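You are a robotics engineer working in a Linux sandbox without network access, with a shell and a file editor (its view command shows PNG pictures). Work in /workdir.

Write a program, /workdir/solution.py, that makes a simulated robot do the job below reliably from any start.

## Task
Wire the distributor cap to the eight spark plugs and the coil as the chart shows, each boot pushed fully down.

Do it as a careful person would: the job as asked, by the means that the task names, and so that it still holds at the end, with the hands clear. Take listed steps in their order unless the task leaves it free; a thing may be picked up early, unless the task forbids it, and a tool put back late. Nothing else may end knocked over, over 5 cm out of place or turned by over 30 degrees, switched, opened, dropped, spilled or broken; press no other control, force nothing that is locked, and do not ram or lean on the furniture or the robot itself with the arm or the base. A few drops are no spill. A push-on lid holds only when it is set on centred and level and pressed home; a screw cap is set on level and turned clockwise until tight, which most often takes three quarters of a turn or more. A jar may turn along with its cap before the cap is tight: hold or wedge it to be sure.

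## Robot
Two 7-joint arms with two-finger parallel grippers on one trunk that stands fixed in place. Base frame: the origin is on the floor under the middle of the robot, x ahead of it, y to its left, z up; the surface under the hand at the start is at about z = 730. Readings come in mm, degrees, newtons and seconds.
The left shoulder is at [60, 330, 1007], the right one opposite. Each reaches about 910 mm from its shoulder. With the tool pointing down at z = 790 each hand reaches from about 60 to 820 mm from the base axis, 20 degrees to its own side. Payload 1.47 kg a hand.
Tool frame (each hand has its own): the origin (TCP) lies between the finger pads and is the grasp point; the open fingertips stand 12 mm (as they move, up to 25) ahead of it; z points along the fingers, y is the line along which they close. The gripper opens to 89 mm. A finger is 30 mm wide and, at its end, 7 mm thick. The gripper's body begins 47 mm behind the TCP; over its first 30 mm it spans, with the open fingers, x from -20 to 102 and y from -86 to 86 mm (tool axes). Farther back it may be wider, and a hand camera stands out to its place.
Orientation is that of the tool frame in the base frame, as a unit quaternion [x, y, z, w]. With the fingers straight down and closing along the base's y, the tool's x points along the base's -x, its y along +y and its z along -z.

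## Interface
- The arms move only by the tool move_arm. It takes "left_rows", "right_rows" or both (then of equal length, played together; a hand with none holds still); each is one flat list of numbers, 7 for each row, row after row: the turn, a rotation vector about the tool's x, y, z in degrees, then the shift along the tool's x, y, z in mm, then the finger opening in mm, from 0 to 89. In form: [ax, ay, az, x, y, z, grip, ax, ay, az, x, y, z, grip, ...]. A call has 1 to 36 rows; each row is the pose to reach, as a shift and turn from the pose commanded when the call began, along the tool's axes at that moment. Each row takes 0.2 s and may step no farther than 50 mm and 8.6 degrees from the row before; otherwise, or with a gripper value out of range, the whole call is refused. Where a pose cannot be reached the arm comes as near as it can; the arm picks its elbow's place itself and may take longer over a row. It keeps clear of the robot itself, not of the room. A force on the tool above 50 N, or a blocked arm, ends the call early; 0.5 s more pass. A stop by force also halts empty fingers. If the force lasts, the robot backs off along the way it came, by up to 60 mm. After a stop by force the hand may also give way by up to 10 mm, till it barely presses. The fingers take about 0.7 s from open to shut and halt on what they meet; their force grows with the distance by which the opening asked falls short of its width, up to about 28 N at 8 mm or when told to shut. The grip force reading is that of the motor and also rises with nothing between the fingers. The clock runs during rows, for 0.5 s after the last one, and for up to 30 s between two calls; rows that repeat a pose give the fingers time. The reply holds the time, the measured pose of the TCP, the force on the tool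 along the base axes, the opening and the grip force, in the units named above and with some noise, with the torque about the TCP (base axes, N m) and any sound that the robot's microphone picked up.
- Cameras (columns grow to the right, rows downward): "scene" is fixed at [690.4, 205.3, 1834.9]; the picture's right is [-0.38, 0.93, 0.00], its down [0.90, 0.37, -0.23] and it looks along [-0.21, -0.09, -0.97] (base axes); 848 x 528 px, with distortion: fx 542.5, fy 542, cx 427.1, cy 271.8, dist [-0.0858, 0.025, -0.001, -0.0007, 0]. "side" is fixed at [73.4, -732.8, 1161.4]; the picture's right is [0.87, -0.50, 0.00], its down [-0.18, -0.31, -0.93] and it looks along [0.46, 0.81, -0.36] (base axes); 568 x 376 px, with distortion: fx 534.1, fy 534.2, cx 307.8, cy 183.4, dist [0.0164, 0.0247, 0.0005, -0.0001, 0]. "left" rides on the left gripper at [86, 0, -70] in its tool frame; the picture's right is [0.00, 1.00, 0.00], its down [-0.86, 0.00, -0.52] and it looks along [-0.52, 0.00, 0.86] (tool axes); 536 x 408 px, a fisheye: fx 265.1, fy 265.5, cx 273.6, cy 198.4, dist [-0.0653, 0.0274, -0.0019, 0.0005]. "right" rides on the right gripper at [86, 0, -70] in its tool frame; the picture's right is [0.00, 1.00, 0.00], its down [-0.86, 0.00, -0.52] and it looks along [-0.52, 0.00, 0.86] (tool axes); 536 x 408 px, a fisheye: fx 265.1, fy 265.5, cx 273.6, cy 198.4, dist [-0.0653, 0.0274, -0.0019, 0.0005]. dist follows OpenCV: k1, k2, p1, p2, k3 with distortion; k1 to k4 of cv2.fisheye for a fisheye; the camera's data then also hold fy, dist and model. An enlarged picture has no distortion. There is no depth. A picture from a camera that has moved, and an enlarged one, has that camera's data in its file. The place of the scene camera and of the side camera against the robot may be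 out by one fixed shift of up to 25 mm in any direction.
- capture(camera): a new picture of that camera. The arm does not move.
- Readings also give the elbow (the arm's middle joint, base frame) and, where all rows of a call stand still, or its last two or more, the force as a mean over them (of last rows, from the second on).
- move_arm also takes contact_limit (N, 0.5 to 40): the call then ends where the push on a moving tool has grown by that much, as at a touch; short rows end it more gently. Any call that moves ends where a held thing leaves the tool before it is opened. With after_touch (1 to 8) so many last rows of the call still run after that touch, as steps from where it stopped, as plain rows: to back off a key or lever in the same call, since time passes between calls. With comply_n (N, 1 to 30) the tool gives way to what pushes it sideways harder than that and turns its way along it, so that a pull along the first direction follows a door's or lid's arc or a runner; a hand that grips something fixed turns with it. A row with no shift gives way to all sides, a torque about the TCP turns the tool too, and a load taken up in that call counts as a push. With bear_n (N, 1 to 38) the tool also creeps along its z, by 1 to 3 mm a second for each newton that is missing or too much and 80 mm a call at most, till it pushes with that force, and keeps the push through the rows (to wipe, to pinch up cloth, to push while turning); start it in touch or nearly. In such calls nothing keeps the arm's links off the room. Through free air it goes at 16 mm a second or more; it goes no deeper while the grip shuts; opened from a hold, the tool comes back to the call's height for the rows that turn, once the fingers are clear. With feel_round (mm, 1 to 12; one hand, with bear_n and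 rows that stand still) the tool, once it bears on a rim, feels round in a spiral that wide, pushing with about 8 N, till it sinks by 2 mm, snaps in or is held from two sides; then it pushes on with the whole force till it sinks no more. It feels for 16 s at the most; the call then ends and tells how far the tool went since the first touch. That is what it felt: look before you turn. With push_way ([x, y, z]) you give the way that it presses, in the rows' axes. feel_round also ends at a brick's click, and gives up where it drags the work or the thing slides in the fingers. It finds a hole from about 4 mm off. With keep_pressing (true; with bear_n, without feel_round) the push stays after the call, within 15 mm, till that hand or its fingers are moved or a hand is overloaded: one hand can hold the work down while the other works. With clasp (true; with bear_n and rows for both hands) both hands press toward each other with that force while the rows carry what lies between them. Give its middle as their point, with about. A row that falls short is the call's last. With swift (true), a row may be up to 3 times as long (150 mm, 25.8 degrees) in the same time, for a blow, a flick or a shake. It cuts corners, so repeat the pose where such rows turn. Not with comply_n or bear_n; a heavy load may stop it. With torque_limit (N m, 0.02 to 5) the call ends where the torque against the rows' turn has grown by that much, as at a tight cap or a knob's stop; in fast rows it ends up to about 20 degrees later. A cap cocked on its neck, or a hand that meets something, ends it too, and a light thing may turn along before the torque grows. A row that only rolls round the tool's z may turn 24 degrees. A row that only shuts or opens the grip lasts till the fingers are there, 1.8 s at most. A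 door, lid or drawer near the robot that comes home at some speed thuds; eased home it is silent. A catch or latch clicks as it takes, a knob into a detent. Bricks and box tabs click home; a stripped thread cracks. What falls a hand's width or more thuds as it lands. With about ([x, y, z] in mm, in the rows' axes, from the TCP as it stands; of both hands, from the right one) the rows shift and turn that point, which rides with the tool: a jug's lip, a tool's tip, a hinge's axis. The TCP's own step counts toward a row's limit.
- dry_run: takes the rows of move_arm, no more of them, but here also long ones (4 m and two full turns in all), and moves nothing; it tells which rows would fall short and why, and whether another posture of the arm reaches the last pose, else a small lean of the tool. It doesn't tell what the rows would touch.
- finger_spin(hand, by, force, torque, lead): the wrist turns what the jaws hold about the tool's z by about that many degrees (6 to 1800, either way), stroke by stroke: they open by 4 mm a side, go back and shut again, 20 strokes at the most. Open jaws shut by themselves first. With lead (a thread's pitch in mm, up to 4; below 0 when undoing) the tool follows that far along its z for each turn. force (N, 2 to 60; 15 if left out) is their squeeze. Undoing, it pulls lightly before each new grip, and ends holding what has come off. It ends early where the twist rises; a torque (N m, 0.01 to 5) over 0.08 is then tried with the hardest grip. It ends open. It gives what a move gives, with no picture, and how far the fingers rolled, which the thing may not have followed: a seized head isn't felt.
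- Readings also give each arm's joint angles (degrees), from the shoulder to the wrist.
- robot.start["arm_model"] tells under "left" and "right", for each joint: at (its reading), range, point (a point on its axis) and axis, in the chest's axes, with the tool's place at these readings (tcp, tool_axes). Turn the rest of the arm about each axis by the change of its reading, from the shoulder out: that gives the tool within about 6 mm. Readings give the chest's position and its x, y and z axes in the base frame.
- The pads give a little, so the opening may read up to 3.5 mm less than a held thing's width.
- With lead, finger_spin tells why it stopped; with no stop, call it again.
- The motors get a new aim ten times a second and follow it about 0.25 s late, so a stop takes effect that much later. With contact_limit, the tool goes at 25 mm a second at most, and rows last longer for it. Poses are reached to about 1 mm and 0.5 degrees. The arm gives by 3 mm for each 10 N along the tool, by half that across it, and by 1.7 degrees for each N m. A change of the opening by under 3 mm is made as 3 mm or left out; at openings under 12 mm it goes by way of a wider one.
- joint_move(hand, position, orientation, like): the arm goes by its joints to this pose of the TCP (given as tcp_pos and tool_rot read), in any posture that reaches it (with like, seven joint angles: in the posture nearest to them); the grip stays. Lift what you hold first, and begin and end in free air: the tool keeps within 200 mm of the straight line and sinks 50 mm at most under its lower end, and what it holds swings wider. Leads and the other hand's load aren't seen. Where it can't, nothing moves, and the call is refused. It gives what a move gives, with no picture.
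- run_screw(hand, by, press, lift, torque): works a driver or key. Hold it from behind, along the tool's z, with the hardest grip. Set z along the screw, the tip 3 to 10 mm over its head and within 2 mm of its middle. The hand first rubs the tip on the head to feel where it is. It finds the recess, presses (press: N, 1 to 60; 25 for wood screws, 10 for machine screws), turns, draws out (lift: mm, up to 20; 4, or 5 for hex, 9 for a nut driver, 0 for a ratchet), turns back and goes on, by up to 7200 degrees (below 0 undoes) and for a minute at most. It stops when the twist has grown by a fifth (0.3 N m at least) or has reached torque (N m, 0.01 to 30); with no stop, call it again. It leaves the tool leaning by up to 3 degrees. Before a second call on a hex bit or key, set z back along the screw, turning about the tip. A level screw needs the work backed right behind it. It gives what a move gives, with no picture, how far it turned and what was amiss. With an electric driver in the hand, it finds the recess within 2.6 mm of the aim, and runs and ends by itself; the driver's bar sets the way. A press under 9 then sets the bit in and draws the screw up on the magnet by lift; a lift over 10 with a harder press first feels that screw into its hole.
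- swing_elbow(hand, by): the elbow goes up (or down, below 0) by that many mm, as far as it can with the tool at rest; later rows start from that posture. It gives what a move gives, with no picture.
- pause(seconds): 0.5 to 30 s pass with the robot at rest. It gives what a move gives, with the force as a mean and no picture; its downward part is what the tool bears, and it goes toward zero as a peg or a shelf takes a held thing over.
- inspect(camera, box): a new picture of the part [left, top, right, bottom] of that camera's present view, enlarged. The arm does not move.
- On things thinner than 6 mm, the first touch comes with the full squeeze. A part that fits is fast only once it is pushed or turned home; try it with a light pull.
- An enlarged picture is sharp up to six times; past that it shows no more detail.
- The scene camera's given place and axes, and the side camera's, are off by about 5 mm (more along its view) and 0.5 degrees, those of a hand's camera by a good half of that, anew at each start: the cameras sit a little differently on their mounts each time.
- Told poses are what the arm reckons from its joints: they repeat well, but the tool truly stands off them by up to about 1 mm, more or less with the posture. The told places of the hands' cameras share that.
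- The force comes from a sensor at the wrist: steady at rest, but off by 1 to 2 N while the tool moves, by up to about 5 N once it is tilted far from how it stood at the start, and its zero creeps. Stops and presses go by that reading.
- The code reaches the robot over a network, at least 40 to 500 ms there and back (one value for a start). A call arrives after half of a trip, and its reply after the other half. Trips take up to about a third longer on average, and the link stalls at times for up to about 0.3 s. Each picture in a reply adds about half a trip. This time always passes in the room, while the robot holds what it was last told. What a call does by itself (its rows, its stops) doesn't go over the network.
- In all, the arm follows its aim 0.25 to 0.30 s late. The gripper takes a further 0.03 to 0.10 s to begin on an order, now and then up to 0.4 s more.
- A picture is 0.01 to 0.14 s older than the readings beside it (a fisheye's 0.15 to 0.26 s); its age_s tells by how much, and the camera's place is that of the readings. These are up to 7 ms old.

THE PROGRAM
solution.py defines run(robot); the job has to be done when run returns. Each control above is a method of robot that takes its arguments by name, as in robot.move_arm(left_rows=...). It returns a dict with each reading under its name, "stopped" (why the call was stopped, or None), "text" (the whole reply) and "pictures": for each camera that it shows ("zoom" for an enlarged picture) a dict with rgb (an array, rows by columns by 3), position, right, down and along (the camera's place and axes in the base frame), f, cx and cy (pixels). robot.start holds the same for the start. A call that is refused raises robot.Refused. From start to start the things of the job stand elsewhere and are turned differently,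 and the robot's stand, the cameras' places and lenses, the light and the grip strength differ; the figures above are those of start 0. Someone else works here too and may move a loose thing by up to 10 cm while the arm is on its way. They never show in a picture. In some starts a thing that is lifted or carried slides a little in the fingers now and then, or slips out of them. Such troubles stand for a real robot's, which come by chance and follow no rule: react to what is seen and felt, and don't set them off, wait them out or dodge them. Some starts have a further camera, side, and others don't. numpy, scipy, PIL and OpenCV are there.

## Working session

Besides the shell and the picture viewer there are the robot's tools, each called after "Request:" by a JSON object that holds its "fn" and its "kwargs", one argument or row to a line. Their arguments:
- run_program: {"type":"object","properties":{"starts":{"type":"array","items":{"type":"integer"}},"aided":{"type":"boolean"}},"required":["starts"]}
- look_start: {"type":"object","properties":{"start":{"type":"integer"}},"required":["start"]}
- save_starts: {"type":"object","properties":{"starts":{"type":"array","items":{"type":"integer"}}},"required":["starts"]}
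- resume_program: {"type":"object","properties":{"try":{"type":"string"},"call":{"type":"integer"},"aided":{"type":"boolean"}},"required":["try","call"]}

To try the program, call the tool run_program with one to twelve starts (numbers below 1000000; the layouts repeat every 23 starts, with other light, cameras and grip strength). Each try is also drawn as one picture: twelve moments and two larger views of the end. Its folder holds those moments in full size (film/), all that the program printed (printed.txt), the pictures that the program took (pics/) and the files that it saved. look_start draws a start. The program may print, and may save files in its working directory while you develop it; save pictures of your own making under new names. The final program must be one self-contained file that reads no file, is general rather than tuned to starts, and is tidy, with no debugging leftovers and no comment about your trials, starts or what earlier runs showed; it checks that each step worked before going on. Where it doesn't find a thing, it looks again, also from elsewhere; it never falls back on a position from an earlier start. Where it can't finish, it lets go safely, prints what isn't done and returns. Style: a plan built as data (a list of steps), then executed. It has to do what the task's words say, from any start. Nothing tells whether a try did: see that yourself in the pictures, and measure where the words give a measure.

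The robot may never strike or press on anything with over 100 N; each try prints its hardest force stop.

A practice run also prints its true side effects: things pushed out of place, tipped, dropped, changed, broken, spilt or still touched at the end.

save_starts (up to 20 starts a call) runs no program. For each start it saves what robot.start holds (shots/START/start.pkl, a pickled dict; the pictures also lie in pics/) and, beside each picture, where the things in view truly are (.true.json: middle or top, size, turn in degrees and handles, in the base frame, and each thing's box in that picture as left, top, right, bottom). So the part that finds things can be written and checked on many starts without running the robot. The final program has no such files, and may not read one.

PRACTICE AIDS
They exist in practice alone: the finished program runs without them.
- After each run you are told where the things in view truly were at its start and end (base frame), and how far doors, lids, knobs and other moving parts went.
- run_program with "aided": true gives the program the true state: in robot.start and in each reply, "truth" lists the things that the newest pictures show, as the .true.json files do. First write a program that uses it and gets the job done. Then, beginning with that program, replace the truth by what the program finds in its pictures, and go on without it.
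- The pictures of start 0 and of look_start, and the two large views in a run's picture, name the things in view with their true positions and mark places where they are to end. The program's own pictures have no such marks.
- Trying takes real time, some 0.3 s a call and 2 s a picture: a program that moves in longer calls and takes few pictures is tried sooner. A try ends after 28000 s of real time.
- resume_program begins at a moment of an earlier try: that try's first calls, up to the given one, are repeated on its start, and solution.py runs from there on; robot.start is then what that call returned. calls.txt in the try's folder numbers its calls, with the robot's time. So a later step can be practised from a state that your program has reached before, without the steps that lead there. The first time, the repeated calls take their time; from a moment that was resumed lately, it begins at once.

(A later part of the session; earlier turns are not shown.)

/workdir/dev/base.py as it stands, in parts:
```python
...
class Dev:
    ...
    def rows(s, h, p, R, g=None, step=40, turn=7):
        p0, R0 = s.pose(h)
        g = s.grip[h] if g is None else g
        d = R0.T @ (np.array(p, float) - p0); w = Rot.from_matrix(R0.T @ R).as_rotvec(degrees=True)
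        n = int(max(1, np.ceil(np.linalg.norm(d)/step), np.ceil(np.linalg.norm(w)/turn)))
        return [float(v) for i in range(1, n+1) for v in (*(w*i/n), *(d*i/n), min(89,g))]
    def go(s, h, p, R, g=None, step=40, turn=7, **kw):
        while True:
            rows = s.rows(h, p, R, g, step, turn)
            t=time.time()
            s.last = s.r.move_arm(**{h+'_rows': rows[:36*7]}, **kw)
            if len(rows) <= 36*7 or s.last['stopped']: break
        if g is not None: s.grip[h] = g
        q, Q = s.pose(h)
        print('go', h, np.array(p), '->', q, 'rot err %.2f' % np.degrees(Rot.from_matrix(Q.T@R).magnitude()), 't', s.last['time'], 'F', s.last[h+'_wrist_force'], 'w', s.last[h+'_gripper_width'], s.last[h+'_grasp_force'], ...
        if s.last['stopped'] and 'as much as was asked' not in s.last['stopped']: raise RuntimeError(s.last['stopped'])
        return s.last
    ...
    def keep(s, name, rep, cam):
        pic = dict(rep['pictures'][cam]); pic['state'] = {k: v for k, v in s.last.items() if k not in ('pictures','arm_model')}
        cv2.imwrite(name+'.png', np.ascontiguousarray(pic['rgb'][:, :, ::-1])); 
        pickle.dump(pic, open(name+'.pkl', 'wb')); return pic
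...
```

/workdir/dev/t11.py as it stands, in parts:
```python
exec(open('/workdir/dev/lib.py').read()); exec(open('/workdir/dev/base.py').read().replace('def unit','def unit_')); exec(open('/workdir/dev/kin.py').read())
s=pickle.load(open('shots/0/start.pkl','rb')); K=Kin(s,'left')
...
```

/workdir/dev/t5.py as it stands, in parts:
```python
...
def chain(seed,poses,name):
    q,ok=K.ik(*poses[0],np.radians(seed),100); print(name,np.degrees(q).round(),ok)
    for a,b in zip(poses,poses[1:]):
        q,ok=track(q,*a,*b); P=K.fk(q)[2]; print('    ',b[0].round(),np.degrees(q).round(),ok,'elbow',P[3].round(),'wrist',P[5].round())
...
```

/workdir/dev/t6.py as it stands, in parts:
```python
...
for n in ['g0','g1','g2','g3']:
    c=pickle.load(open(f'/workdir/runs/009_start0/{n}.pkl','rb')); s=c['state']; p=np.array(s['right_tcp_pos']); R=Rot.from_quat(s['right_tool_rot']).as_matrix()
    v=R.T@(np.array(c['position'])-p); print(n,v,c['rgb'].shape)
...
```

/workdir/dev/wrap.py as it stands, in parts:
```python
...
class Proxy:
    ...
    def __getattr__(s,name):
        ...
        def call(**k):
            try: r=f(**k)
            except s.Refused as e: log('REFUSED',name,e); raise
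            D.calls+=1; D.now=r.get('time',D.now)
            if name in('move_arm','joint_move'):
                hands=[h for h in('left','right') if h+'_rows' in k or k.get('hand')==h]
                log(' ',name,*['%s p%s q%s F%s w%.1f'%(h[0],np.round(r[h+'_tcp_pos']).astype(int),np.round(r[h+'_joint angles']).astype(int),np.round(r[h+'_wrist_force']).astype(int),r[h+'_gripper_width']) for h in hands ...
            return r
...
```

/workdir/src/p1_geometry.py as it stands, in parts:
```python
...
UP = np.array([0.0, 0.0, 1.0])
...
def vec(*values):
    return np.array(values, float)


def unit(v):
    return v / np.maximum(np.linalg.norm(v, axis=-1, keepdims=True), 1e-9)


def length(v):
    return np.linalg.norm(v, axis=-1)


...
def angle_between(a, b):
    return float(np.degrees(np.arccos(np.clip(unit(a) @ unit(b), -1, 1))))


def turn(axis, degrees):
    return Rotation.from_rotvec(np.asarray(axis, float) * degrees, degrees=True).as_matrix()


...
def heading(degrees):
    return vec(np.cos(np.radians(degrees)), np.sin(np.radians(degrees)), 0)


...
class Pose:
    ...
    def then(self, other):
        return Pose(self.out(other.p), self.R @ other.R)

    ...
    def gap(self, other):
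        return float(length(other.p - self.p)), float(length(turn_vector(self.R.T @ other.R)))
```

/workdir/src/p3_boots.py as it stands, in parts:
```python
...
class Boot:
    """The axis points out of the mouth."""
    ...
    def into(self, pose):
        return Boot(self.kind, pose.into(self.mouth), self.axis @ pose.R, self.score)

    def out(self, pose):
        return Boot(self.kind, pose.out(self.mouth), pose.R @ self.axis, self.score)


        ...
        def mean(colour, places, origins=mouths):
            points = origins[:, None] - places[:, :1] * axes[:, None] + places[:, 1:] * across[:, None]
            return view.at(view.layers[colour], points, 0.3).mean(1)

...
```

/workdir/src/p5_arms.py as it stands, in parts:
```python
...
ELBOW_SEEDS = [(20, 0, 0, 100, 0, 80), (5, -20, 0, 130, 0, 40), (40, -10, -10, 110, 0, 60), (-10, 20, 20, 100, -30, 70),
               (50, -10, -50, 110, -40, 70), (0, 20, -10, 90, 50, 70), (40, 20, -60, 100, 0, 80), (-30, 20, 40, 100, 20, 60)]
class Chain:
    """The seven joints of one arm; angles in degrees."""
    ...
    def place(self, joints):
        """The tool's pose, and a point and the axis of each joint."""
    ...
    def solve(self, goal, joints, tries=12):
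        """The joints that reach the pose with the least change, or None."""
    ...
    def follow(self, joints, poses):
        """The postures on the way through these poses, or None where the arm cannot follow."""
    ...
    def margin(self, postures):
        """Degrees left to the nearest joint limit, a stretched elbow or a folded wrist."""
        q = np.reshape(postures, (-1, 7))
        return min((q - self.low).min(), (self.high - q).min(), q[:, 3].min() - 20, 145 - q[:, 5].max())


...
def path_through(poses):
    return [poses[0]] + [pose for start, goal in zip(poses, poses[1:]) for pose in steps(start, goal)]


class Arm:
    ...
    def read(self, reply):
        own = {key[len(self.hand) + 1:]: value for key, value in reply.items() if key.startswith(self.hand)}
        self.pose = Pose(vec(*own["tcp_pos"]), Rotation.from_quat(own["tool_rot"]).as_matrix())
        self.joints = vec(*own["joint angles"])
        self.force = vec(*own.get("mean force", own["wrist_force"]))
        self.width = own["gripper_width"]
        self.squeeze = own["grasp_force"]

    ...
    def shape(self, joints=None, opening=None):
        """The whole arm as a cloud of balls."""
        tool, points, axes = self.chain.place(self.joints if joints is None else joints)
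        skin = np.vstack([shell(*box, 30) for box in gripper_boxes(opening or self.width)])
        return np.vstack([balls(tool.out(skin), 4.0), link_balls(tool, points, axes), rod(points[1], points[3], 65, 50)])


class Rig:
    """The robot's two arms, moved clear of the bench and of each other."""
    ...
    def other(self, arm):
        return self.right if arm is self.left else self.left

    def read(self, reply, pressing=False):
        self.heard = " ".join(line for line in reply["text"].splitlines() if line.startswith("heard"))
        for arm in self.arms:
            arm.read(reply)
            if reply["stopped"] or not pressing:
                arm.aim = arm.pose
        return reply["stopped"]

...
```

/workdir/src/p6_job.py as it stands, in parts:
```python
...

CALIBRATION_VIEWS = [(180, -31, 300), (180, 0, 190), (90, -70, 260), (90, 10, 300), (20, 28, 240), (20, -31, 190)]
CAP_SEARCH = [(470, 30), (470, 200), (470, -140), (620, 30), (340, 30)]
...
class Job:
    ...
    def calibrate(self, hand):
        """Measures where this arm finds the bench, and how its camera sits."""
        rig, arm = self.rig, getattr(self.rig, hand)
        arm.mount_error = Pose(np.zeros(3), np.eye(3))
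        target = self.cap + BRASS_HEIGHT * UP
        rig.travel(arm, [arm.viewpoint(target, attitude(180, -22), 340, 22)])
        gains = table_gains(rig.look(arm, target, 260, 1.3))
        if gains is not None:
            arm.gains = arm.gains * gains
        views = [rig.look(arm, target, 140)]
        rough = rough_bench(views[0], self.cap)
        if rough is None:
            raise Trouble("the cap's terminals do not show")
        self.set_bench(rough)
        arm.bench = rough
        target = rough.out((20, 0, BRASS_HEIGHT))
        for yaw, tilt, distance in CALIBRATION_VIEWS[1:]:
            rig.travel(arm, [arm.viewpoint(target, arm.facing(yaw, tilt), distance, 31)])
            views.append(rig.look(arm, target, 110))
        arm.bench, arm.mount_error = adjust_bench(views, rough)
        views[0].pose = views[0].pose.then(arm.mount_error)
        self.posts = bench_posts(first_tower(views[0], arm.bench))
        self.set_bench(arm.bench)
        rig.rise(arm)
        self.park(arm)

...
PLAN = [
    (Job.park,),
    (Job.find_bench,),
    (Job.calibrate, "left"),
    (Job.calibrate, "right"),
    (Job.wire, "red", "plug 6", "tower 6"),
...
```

```bash
cd /workdir; tail -32 runs/010_start0/log.txt | cut -c1-170 | head -18; grep -h "joint_move" runs/010_start5/log.txt | cut -c1-150
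cat > dev/mock.py <<'E'
"""kinematics-only stand-in for the robot; perception replaced by made-up truth"""
exec(open('/workdir/dev/lib.py').read())
import traceback
VERB=os.environ.get('V')
def log(*a):
    if VERB: print(*a)
class Mock:
    class Refused(Exception): pass
    def __init__(s,k,rng):
        s.start=pickle.load(open(f'/workdir/shots/{k%23}/start.pkl','rb')); s.ch={h:Chain(s.start,h) for h in('left','right')}
        s.q={h:vec(*s.start[h+'_joint angles']) for h in s.ch}; s.w={h:88.8 for h in s.ch}; s.t=0; s.jm=0; s.minm=99; s.calls=0; s.why=None
    def rep(s):
        r=dict(stopped=None,text='heard: snap',time=s.t)
        for h in s.ch:
            P=s.ch[h].place(s.q[h])[0]; r.update({h+'_tcp_pos':P.p,h+'_tool_rot':Rotation.from_matrix(P.R).as_quat(),h+'_joint angles':s.q[h],h+'_wrist_force':[0,0,0],h+'_gripper_width':max(s.w[h],16),h+'_grasp_force':28})
        return r
    def move_arm(s,**k):
        s.calls+=1; hs=[h for h in s.ch if h+'_rows' in k]; P={h:s.ch[h].place(s.q[h])[0] for h in hs}; rows={h:np.reshape(k[h+'_rows'],(-1,7)) for h in hs}
        for h in hs:
            d=np.diff(np.vstack([np.zeros(7),rows[h]]),axis=0); assert len(d)<=36 and length(d[:,:3]).max()<8.6 and length(d[:,3:6]).max()<50,d
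        for i in range(len(rows[hs[0]])):
            for h in hs:
                r=rows[h][i]; q=s.ch[h].solve(P[h].then(Pose(r[3:6],turn(r[:3],1))),s.q[h],30); s.w[h]=r[6]
                if q is None: log('SHORT',h,s.q[h]); return s.rep()
                s.q[h]=q; s.minm=min(s.minm,s.ch[h].margin(q))
            s.t+=.2
            if len(hs)==2 or i%2==0: s.check(hs)
        s.t+=.7; log('  move',*[(h,s.ch[h].place(s.q[h])[0].p.round(),s.q[h].round()) for h in hs]); return s.rep()
    def check(s,hs):
        rig=s.job.rig
        for h in hs:
            a=getattr(rig,h); o=rig.other(a); keep=rig.things; rig.things=keep[:1]*0; tb=rig.table; rig.table=0
            g=rig.gap(a,[s.q[h]],max(s.w[h],16),o.shape(s.q[o.hand],max(s.w[o.hand],16))); rig.things=keep; rig.table=tb
            if g<s.ming: s.ming=g; s.where=[f.name for f in traceback.extract_stack() if 'p6' in f.filename][-2:]+[s.step]
    def joint_move(s,hand,position,orientation,like):
        s.q[hand]=vec(*like); s.t+=4; s.jm+=1; s.calls+=1; log('  JM',hand,np.round(position),np.round(like)); return s.rep()
    def pause(s,seconds): s.t+=seconds+.2; return s.rep()
class FakeView:
    pose=Pose(np.zeros(3),np.eye(3))
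def trial(k):
    global table_gains,find_cap,rough_bench,adjust_bench,first_tower,find_boots,fit_boot
    rng=np.random.default_rng(k); R=Mock(k,rng); R.ming=99; R.where=None
    cx,cy,yaw=rng.uniform(410,550),rng.uniform(-115,175),rng.uniform(-16,16)
    if k<8: cx,cy,yaw=(410,550)[k&1],(-115,175)[k>>1&1],(-16,16)[k>>2]
    E=Pose(vec(cx,cy,730),turn(UP,yaw)); job=R.job=Job(R); rig=job.rig; R.pics=0
    def look(arm,target,radius,aspect=1):
        R.pics+=1; v=FakeView(); cam=arm.pose.then(arm.mount); v.off=angle_between(target-cam.p,cam.R[:,2]); return v
    rig.look=look; job.clutter=lambda *a: np.zeros((0,4))
    table_gains=lambda v:None; find_cap=lambda *a:E.p; rough_bench=lambda *a:E; adjust_bench=lambda *a:(E,Pose(np.zeros(3),np.eye(3))); first_tower=lambda *a:157.5; fit_boot=lambda v,b,*a,**k:b
    st={}
    def find_boots(views,kind,cable,places,axes=None,most=8):
        m=E.into(places.mean(0)); size=np.ptp(places,axis=0)
        if m[2]>150: 
            a=unit(vec(*rng.normal(size=2)*.1,-1)); return [Boot(kind,places.mean(0)+rng.uniform(-30,30,3)+36*a,a,1)]
        if size.max()>100:
            Y=rng.uniform(170,430) if cable=='red' else rng.uniform(380,530); X=rng.uniform(-140,40) if Y>200 else rng.uniform(-140,-80)
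            a=heading(180+rng.uniform(-20,20)); st['b']=Boot(kind,vec(X,np.sign(m[1])*Y,kind.radius)+a*kind.length/2,a,1).out(E); log('boot',X,Y)
        return [st['b']]
    if 'mock_patch' in globals(): mock_patch(job,R,E,rng)
    t=time.time(); res='ok'
    try:
        for action,*args in PLAN: R.step=args; log('==',action.__name__,args); action(job,*args)
    except Trouble as e: res='FAIL %s %s %s'%(R.step,e,[f'{f.name}:{f.lineno}' for f in traceback.extract_tb(e.__traceback__) if 'p6' in f.filename])
    print(k,E.p[:2].round(),round(yaw),'t %.0f calls %d jm %d pics %d minmargin %.0f mingap %.0f %s cpu %.0f'%(R.t,R.calls,R.jm,R.pics,R.minm,R.ming,R.where if R.ming<15 else '',time.time()-t),res,flush=True)
if __name__=='__main__':
    for k in eval(sys.argv[1]): trial(k)
E
V=1 python3 dev/mock.py "[0]" | tail -30
```

```text
  34.0 r   37 c  16   move_arm l p[477 112 912] q[  50   27  -39   96   32   92 -158] F[0 0 0] w88.8 n11 
  34.0 r   38 c  17 look 8 calibrate left
  35.9 r   40 c  18   move_arm l p[ 477  193 1033] q[  46   19  -44   87   25  108 -159] F[0 0 0] w88.8 n5 
  35.9 r   40 c  18 > park left
  42.6 r   46 c  19   move_arm l p[ 402  430 1080] q[ 18 -27 -27 121 -12  84  -5] F[0 0 0] w88.8 n30 
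  42.6 r   46 c  19 > calibrate right
  47.0 r   51 c  20   move_arm r p[ 370   93 1066] q[ 21   0  40 106 -21  66  68] F[0 0 0] w88.8 n18 
  47.0 r   53 c  21 look 9 calibrate right
  47.0 r   54 c  22 look 10 calibrate right
  49.4 r   56 c  23   move_arm r p[452  98 920] q[ 19  28  35  93 -17  65  60] F[0 0 0] w88.8 n6 
  49.4 r   57 c  24 look 11 calibrate right
  54.3 r   61 c  25   move_arm r p[437 -31 923] q[ -24    5   40  140   90   61 -142] F[0 0 0] w88.8 n20 
  54.3 r   62 c  26 look 12 calibrate right
  54.3 r   62 c  26 TROUBLE in calibrate the right arm finds no free way
  54.3 r   62 c  26 Traceback (most recent call last):
  File "solution.py", line 1214, in run
    try: _run(Proxy(robot))
         ~~~~^^^^^^^^^^^^^^
  61.5 r   65 c  25   joint_move l p[538 185 913] q[ -13   33   29   86    4   90 -142] F[0 2 1] w88.8 n0 
== park []
  JM right [ 400. -430. 1080.] [  9. -26. -20. 122.  -9.  83.  -8.]
  move ('left', array([ 400.,  430., 1080.]), array([ 20., -28., -28., 121., -13.,  84.,  -4.]))
== find_bench []
  move ('left', array([ 416.,   29., 1073.]), array([ 31., -15.,  14., 121., -14.,  59.,  51.]))
== calibrate ['left']
  move ('left', array([ 356., -115., 1070.]), array([ 37.,   3.,  27., 102., -23.,  68.,  72.]))
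  move ('left', array([ 440., -124.,  920.]), array([ 30.,  28.,  25.,  90., -12.,  65.,  42.]))
  move ('left', array([464.,   3., 924.]), array([ -33.,   29.,   54.,  122.,   60.,   58., -131.]))
  move ('left', array([ 464.,   83., 1044.]), array([ -51.,    8.,   57.,  119.,   62.,   84., -123.]))
  move ('left', array([ 463.,  163., 1164.]), array([ -60.,   -0.,   51.,  106.,   63.,  107., -115.]))
  move ('left', array([ 463.,  243., 1284.]), array([ -63.,    8.,   48.,   82.,   62.,  120., -100.]))
0 [ 410. -115.] -16 t 28 calls 9 jm 1 pics 5 minmargin 25 mingap 60  cpu 1 FAIL ['left'] the left arm finds no free way ['calibrate:80']
```

```bash
cd /workdir; python3 - <<'E'
s=open('/workdir/src/p6_job.py').read()
s=s.replace("[(180, -31, 300), (180, 0, 190), (90, -70, 260), (90, 10, 300), (20, 28, 240), (20, -31, 190)]","[(180, -5, 200), (90, -70, 250), (90, -31, 200), (20, -25, 310), (20, 28, 220)]").replace("CALIBRATION_VIEWS[1:]","CALIBRATION_VIEWS")
open('/workdir/src/p6_job.py','w').write(s)
E
(python3 dev/mock.py "range(0,8)" > /tmp/m1 2>&1 &  python3 dev/mock.py "range(8,16)" >/tmp/m2 2>&1; wait; cat /tmp/m1 /tmp/m2)
```

```text
0 [ 410. -115.] -16 t 440 calls 274 jm 5 pics 126 minmargin 10 mingap 2 ['wire', 'press_on', ['red', 'plug 3', 'tower 3']] cpu 5 FAIL ['yellow', 'coil', 'centre'] the right arm finds no free way ['wire:269']
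1 [ 550. -115.] -16 t 26 calls 7 jm 1 pics 6 minmargin 23 mingap 60  cpu 0 FAIL ['left'] the left arm finds no free way ['calibrate:80']
2 [410. 175.] -16 t 38 calls 11 jm 3 pics 8 minmargin 6 mingap 60  cpu 0 FAIL ['right'] the right arm finds no free way ['calibrate:68']
3 [550. 175.] -16 t 46 calls 12 jm 1 pics 10 minmargin 17 mingap 60  cpu 0 FAIL ['right'] the right arm finds no free way ['calibrate:80']
4 [ 410. -115.] 16 t 67 calls 22 jm 3 pics 17 minmargin 19 mingap 60  cpu 1 FAIL ['red', 'plug 6', 'tower 6'] the right arm finds no free way ['wire:260', 'pick:160', 'look_closely:144']
5 [ 550. -115.] 16 t 26 calls 7 jm 1 pics 6 minmargin 26 mingap 60  cpu 0 FAIL ['left'] the left arm finds no free way ['calibrate:80']
6 [410. 175.] 16 t 57 calls 15 jm 0 pics 13 minmargin 11 mingap 51  cpu 1 FAIL ['right'] the right arm finds no free way ['calibrate:80']
7 [550. 175.] 16 t 48 calls 12 jm 0 pics 10 minmargin 29 mingap 60  cpu 0 FAIL ['right'] the right arm finds no free way ['calibrate:80']
8 [456. 171.] -6 t 57 calls 15 jm 0 pics 13 minmargin 22 mingap 60  cpu 1 FAIL ['right'] the right arm finds no free way ['calibrate:80']
9 [532. -32.] 3 t 25 calls 7 jm 1 pics 6 minmargin 19 mingap 60  cpu 0 FAIL ['left'] the left arm finds no free way ['calibrate:80']
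10 [544. -55.] 11 t 28 calls 7 jm 0 pics 6 minmargin 21 mingap 60  cpu 0 FAIL ['left'] the left arm finds no free way ['calibrate:80']
11 [428.  30.] 3 t 349 calls 213 jm 2 pics 100 minmargin 12 mingap -1 ['wire', 'press_on', ['red', 'plug 3', 'tower 3']] cpu 3 FAIL ['red', 'plug 4', 'tower 4'] the right arm did not arrive: out of reach ['wire:262']
12 [445. 160.] -10 t 187 calls 92 jm 4 pics 48 minmargin 14 mingap 6 ['wire', 'press_on', ['red', 'plug 6', 'tower 6']] cpu 2 FAIL ['red', 'plug 3', 'tower 3'] the right arm finds no free way ['wire:270', 'catch:211']
13 [531. 133.] 10 t 53 calls 15 jm 1 pics 13 minmargin 33 mingap 60  cpu 1 FAIL ['right'] the right arm finds no free way ['calibrate:80']
14 [526. -10.] 6 t 52 calls 15 jm 1 pics 13 minmargin 17 mingap 60  cpu 1 FAIL ['right'] the right arm finds no free way ['calibrate:80']
15 [507. 122.] -5 t 53 calls 15 jm 1 pics 13 minmargin 30 mingap 60  cpu 1 FAIL ['right'] the right arm finds no free way ['calibrate:80']
```

```bash
cd /workdir; python3 - <<'E'
s=open('/workdir/src/p6_job.py').read()
s=s.replace("(20, -25, 310), (20, 28, 220)]","(30, -5, 200), (20, 30, 300)]")
open('/workdir/src/p6_job.py','w').write(s)
s=open('/workdir/dev/mock.py').read()
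s=s.replace("class FakeView:",'''def explain(rig,arm,poses,opening=None,other=None):
    print('   EXPLAIN',arm.hand,'from',arm.pose.p.round(),arm.joints.round(),'to',[(p.p.round(),p.R[:,2],p.R[:,0]) for p in poses],'other',rig.other(arm).pose.p.round())
    for seed in ELBOW_SEEDS[:5]:
        g=min([vec(*seed,w) for w in(-130,-45,45,130)],key=lambda j:arm.chain.place(j)[0].gap(poses[0])[1]); q=arm.chain.solve(poses[0],g,40)
        if q is None: print('      no ik'); continue
        P=arm.chain.follow(q,path_through(poses))
        if P is None: print('      ',q.round(),'cannot follow'); continue
        print('      ',q.round(),P[-1].round(),'margin %.0f gap %.1f alone %.1f swing %.0f'%(arm.chain.margin(P),rig.gap(arm,P,opening,other),rig.gap(arm,P,opening,np.zeros((1,4))),rig.gap(arm,np.linspace(arm.joints,q,20))))
_travel=Rig.travel
def travel(rig,arm,poses,*a):
    p0,q0=arm.pose,arm.joints
    try: return _travel(rig,arm,poses,*a)
    except Trouble:
        if os.environ.get('X'): arm.pose,arm.joints=p0,q0; explain(rig,arm,poses,*a)
        raise
Rig.travel=travel
class FakeView:''')
open('/workdir/dev/mock.py','w').write(s)
E
cat > dev/m.sh <<'E'
cd /workdir; python3 dev/mock.py "list($1)[0::2]" > /tmp/m1 2>&1 &  python3 dev/mock.py "list($1)[1::2]" >/tmp/m2 2>&1; wait; cat /tmp/m1 /tmp/m2 | sed 's/array//g'
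E
X=1 bash dev/m.sh "range(12)" | cut -c1-260
```

```text
   EXPLAIN right from [ 335. -511. 1186.] [-40. -13.  10.  92.  -6. 113. -32.] to [(([ 410., -278., 1138.]), ([ 0.07,  0.25, -0.97]), ([0.27, 0.93, 0.26])), (([ 525., -182.,  943.]), ([-0.23,  0.94, -0.26]), ([-0.06,  0.25,  0.97])), (([ 520., -163.,  828.]), 
       [ 14. -28. -11. 117.   9.  85. -70.] [  15.   43.  -26.  106.   76.  101. -153.] margin 22 gap -3.1 alone -3.1 swing 60
       [ 13. -28. -11. 117.   9.  85. -71.] [  14.   43.  -25.  106.   75.  101. -153.] margin 22 gap -3.1 alone -3.1 swing 60
       [ 33. -30. -24. 117.   1.  84. -63.] [  30.   51.  -45.  106.   86.  113. -155.] margin 20 gap -3.1 alone -3.1 swing 60
       [-19. -28.  12. 116.  20.  89. -82.] [ -12.   40.    5.  107.   62.   86. -148.] margin 27 gap -3.1 alone -3.1 swing 60
       [ 59. -40. -39. 117. -12.  86. -49.] [ 115.  -79. -111.  112.   -0.   56. -108.] margin 37 gap -3.1 alone -3.1 swing 60
0 [ 410. -115.] -16 t 437 calls 274 jm 3 pics 126 minmargin 10 mingap 2 ['wire', 'press_on', ['red', 'plug 3', 'tower 3']] cpu 5 FAIL ['yellow', 'coil', 'centre'] the right arm finds no free way ['wire:269']
   EXPLAIN left from [449. 432. 853.] [ 21.  20. -45. 117.  24.  76. -49.] to [(([434., 342., 853.]), ([-0.2,  0.4, -0.9]), ([ 0.97, -0.06, -0.24]))] other [381. -69. 999.]
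       [ 15.   4.  -5. 133. -24.  62.  18.] [ 15.   4.  -5. 133. -24.  62.  18.] margin 48 gap 2.8 alone 2.8 swing 3
       [-10.   4.  20. 133. -25.  62.  19.] [-10.   4.  20. 133. -25.  62.  19.] margin 48 gap 2.8 alone 2.8 swing 3
       [ 31.   4. -21. 133. -23.  61.  17.] [ 31.   4. -21. 133. -23.  61.  17.] margin 48 gap 3.0 alone 3.0 swing 3
       [-15.   4.  24. 133. -26.  62.  20.] [-15.   4.  24. 133. -26.  62.  20.] margin 48 gap 2.8 alone 2.8 swing 3
       [ 60.   6. -51. 133. -20.  60.  15.] [ 60.   6. -51. 133. -20.  60.  15.] margin 48 gap 2.8 alone 2.8 swing 3
2 [410. 175.] -16 t 167 calls 87 jm 5 pics 44 minmargin 10 mingap 6 ['wire', 'press_on', ['red', 'plug 6', 'tower 6']] cpu 2 FAIL ['red', 'plug 3', 'tower 3'] the left arm finds no free way ['wire:260', 'pick:160', 'look_closely:144']
   EXPLAIN right from [ 407. -378. 1020.] [ -3. -35.  -3. 142.  -4.  61. -21.] to [(([ 388., -277.,  853.]), ([-0.18, -0.4 , -0.9 ]), ([ 0.97,  0.09, -0.24]))] other [ 400.  430. 1080.]
       [ 20.  -2.   0. 139. -20.  64.  25.] [ 20.  -2.   0. 139. -20.  64.  25.] margin 42 gap -2.1 alone -2.1 swing -2
       [ -8.  -2.  28. 139. -20.  63.  24.] [ -8.  -2.  28. 139. -20.  63.  24.] margin 42 gap -2.1 alone -2.1 swing -2
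       [ 36.  -2. -15. 139. -21.  64.  25.] [ 36.  -2. -15. 139. -21.  64.  25.] margin 42 gap -2.1 alone -2.1 swing -2
       [ -9.  -2.  29. 139. -20.  63.  24.] [ -9.  -2.  29. 139. -20.  63.  24.] margin 42 gap -2.1 alone -2.1 swing -2
       [ 56.  -2. -35. 139. -22.  64.  26.] [ 56.  -2. -35. 139. -22.  64.  26.] margin 42 gap -2.1 alone -2.1 swing -2
4 [ 410. -115.] 16 t 65 calls 22 jm 3 pics 17 minmargin 21 mingap 57  cpu 1 FAIL ['red', 'plug 6', 'tower 6'] the right arm finds no free way ['wire:260', 'pick:160', 'look_closely:144']
6 [410. 175.] 16 t 88 calls 30 jm 0 pics 22 minmargin 11 mingap 51  cpu 1 FAIL ['red', 'plug 6', 'tower 6'] the right arm did not arrive: out of reach ['wire:262']
   EXPLAIN right from [471. -74. 999.] [ -79.   58.   99.  143.   37.   22. -107.] to [(([ 386.,  234., 1188.]), ([ 0.47, -0.34, -0.82]), ([-0.66,  0.48, -0.57]))] other [ 483.  336. 1210.]
      no ik
      no ik
      no ik
      no ik
      no ik
8 [456. 171.] -6 t 186 calls 92 jm 3 pics 48 minmargin 14 mingap 6 ['wire', 'press_on', ['red', 'plug 6', 'tower 6']] cpu 2 FAIL ['red', 'plug 3', 'tower 3'] the right arm finds no free way ['wire:270', 'catch:211']
10 [544. -55.] 11 t 86 calls 30 jm 0 pics 22 minmargin 5 mingap 60  cpu 1 FAIL ['red', 'plug 6', 'tower 6'] the right arm did not arrive: out of reach ['wire:262']
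1 [ 550. -115.] -16 t 173 calls 91 jm 1 pics 48 minmargin 20 mingap 6 ['wire', 'press_on', ['red', 'plug 6', 'tower 6']] cpu 2 FAIL ['red', 'plug 3', 'tower 3'] the left arm did not arrive: out of reach ['wire:262']
   EXPLAIN right from [ 496.  174. 1069.] [ 23.  39.  56.  64. -53.  84.  72.] to [(([576., 167., 929.]), ([ 0.08, -0.02, -1.  ]), ([ 0.96, -0.27,  0.09]))] other [ 400.  430. 1080.]
      no ik
      no ik
      no ik
      no ik
      no ik
3 [550. 175.] -16 t 45 calls 12 jm 1 pics 10 minmargin 21 mingap 60  cpu 0 FAIL ['right'] the right arm finds no free way ['calibrate:80']
5 [ 550. -115.] 16 t 84 calls 30 jm 2 pics 22 minmargin 20 mingap 18  cpu 1 FAIL ['red', 'plug 6', 'tower 6'] the right arm did not arrive: out of reach ['wire:262']
   EXPLAIN right from [ 496.  174. 1069.] [ 57.  29.  -2.  67. -18.  72.  58.] to [(([577., 181., 929.]), ([ 0.08,  0.02, -1.  ]), ([0.96, 0.27, 0.09]))] other [ 400.  430. 1080.]
      no ik
      no ik
      no ik
      no ik
      no ik
7 [550. 175.] 16 t 47 calls 12 jm 0 pics 10 minmargin 29 mingap 60  cpu 1 FAIL ['right'] the right arm finds no free way ['calibrate:80']
9 [532. -32.] 3 t 82 calls 30 jm 1 pics 22 minmargin 15 mingap 60  cpu 1 FAIL ['red', 'plug 6', 'tower 6'] the right arm did not arrive: out of reach ['wire:262']
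11 [428.  30.] 3 t 347 calls 213 jm 2 pics 100 minmargin 12 mingap -1 ['wire', 'press_on', ['red', 'plug 3', 'tower 3']] cpu 3 FAIL ['red', 'plug 4', 'tower 4'] the right arm did not arrive: out of reach ['wire:262']
```

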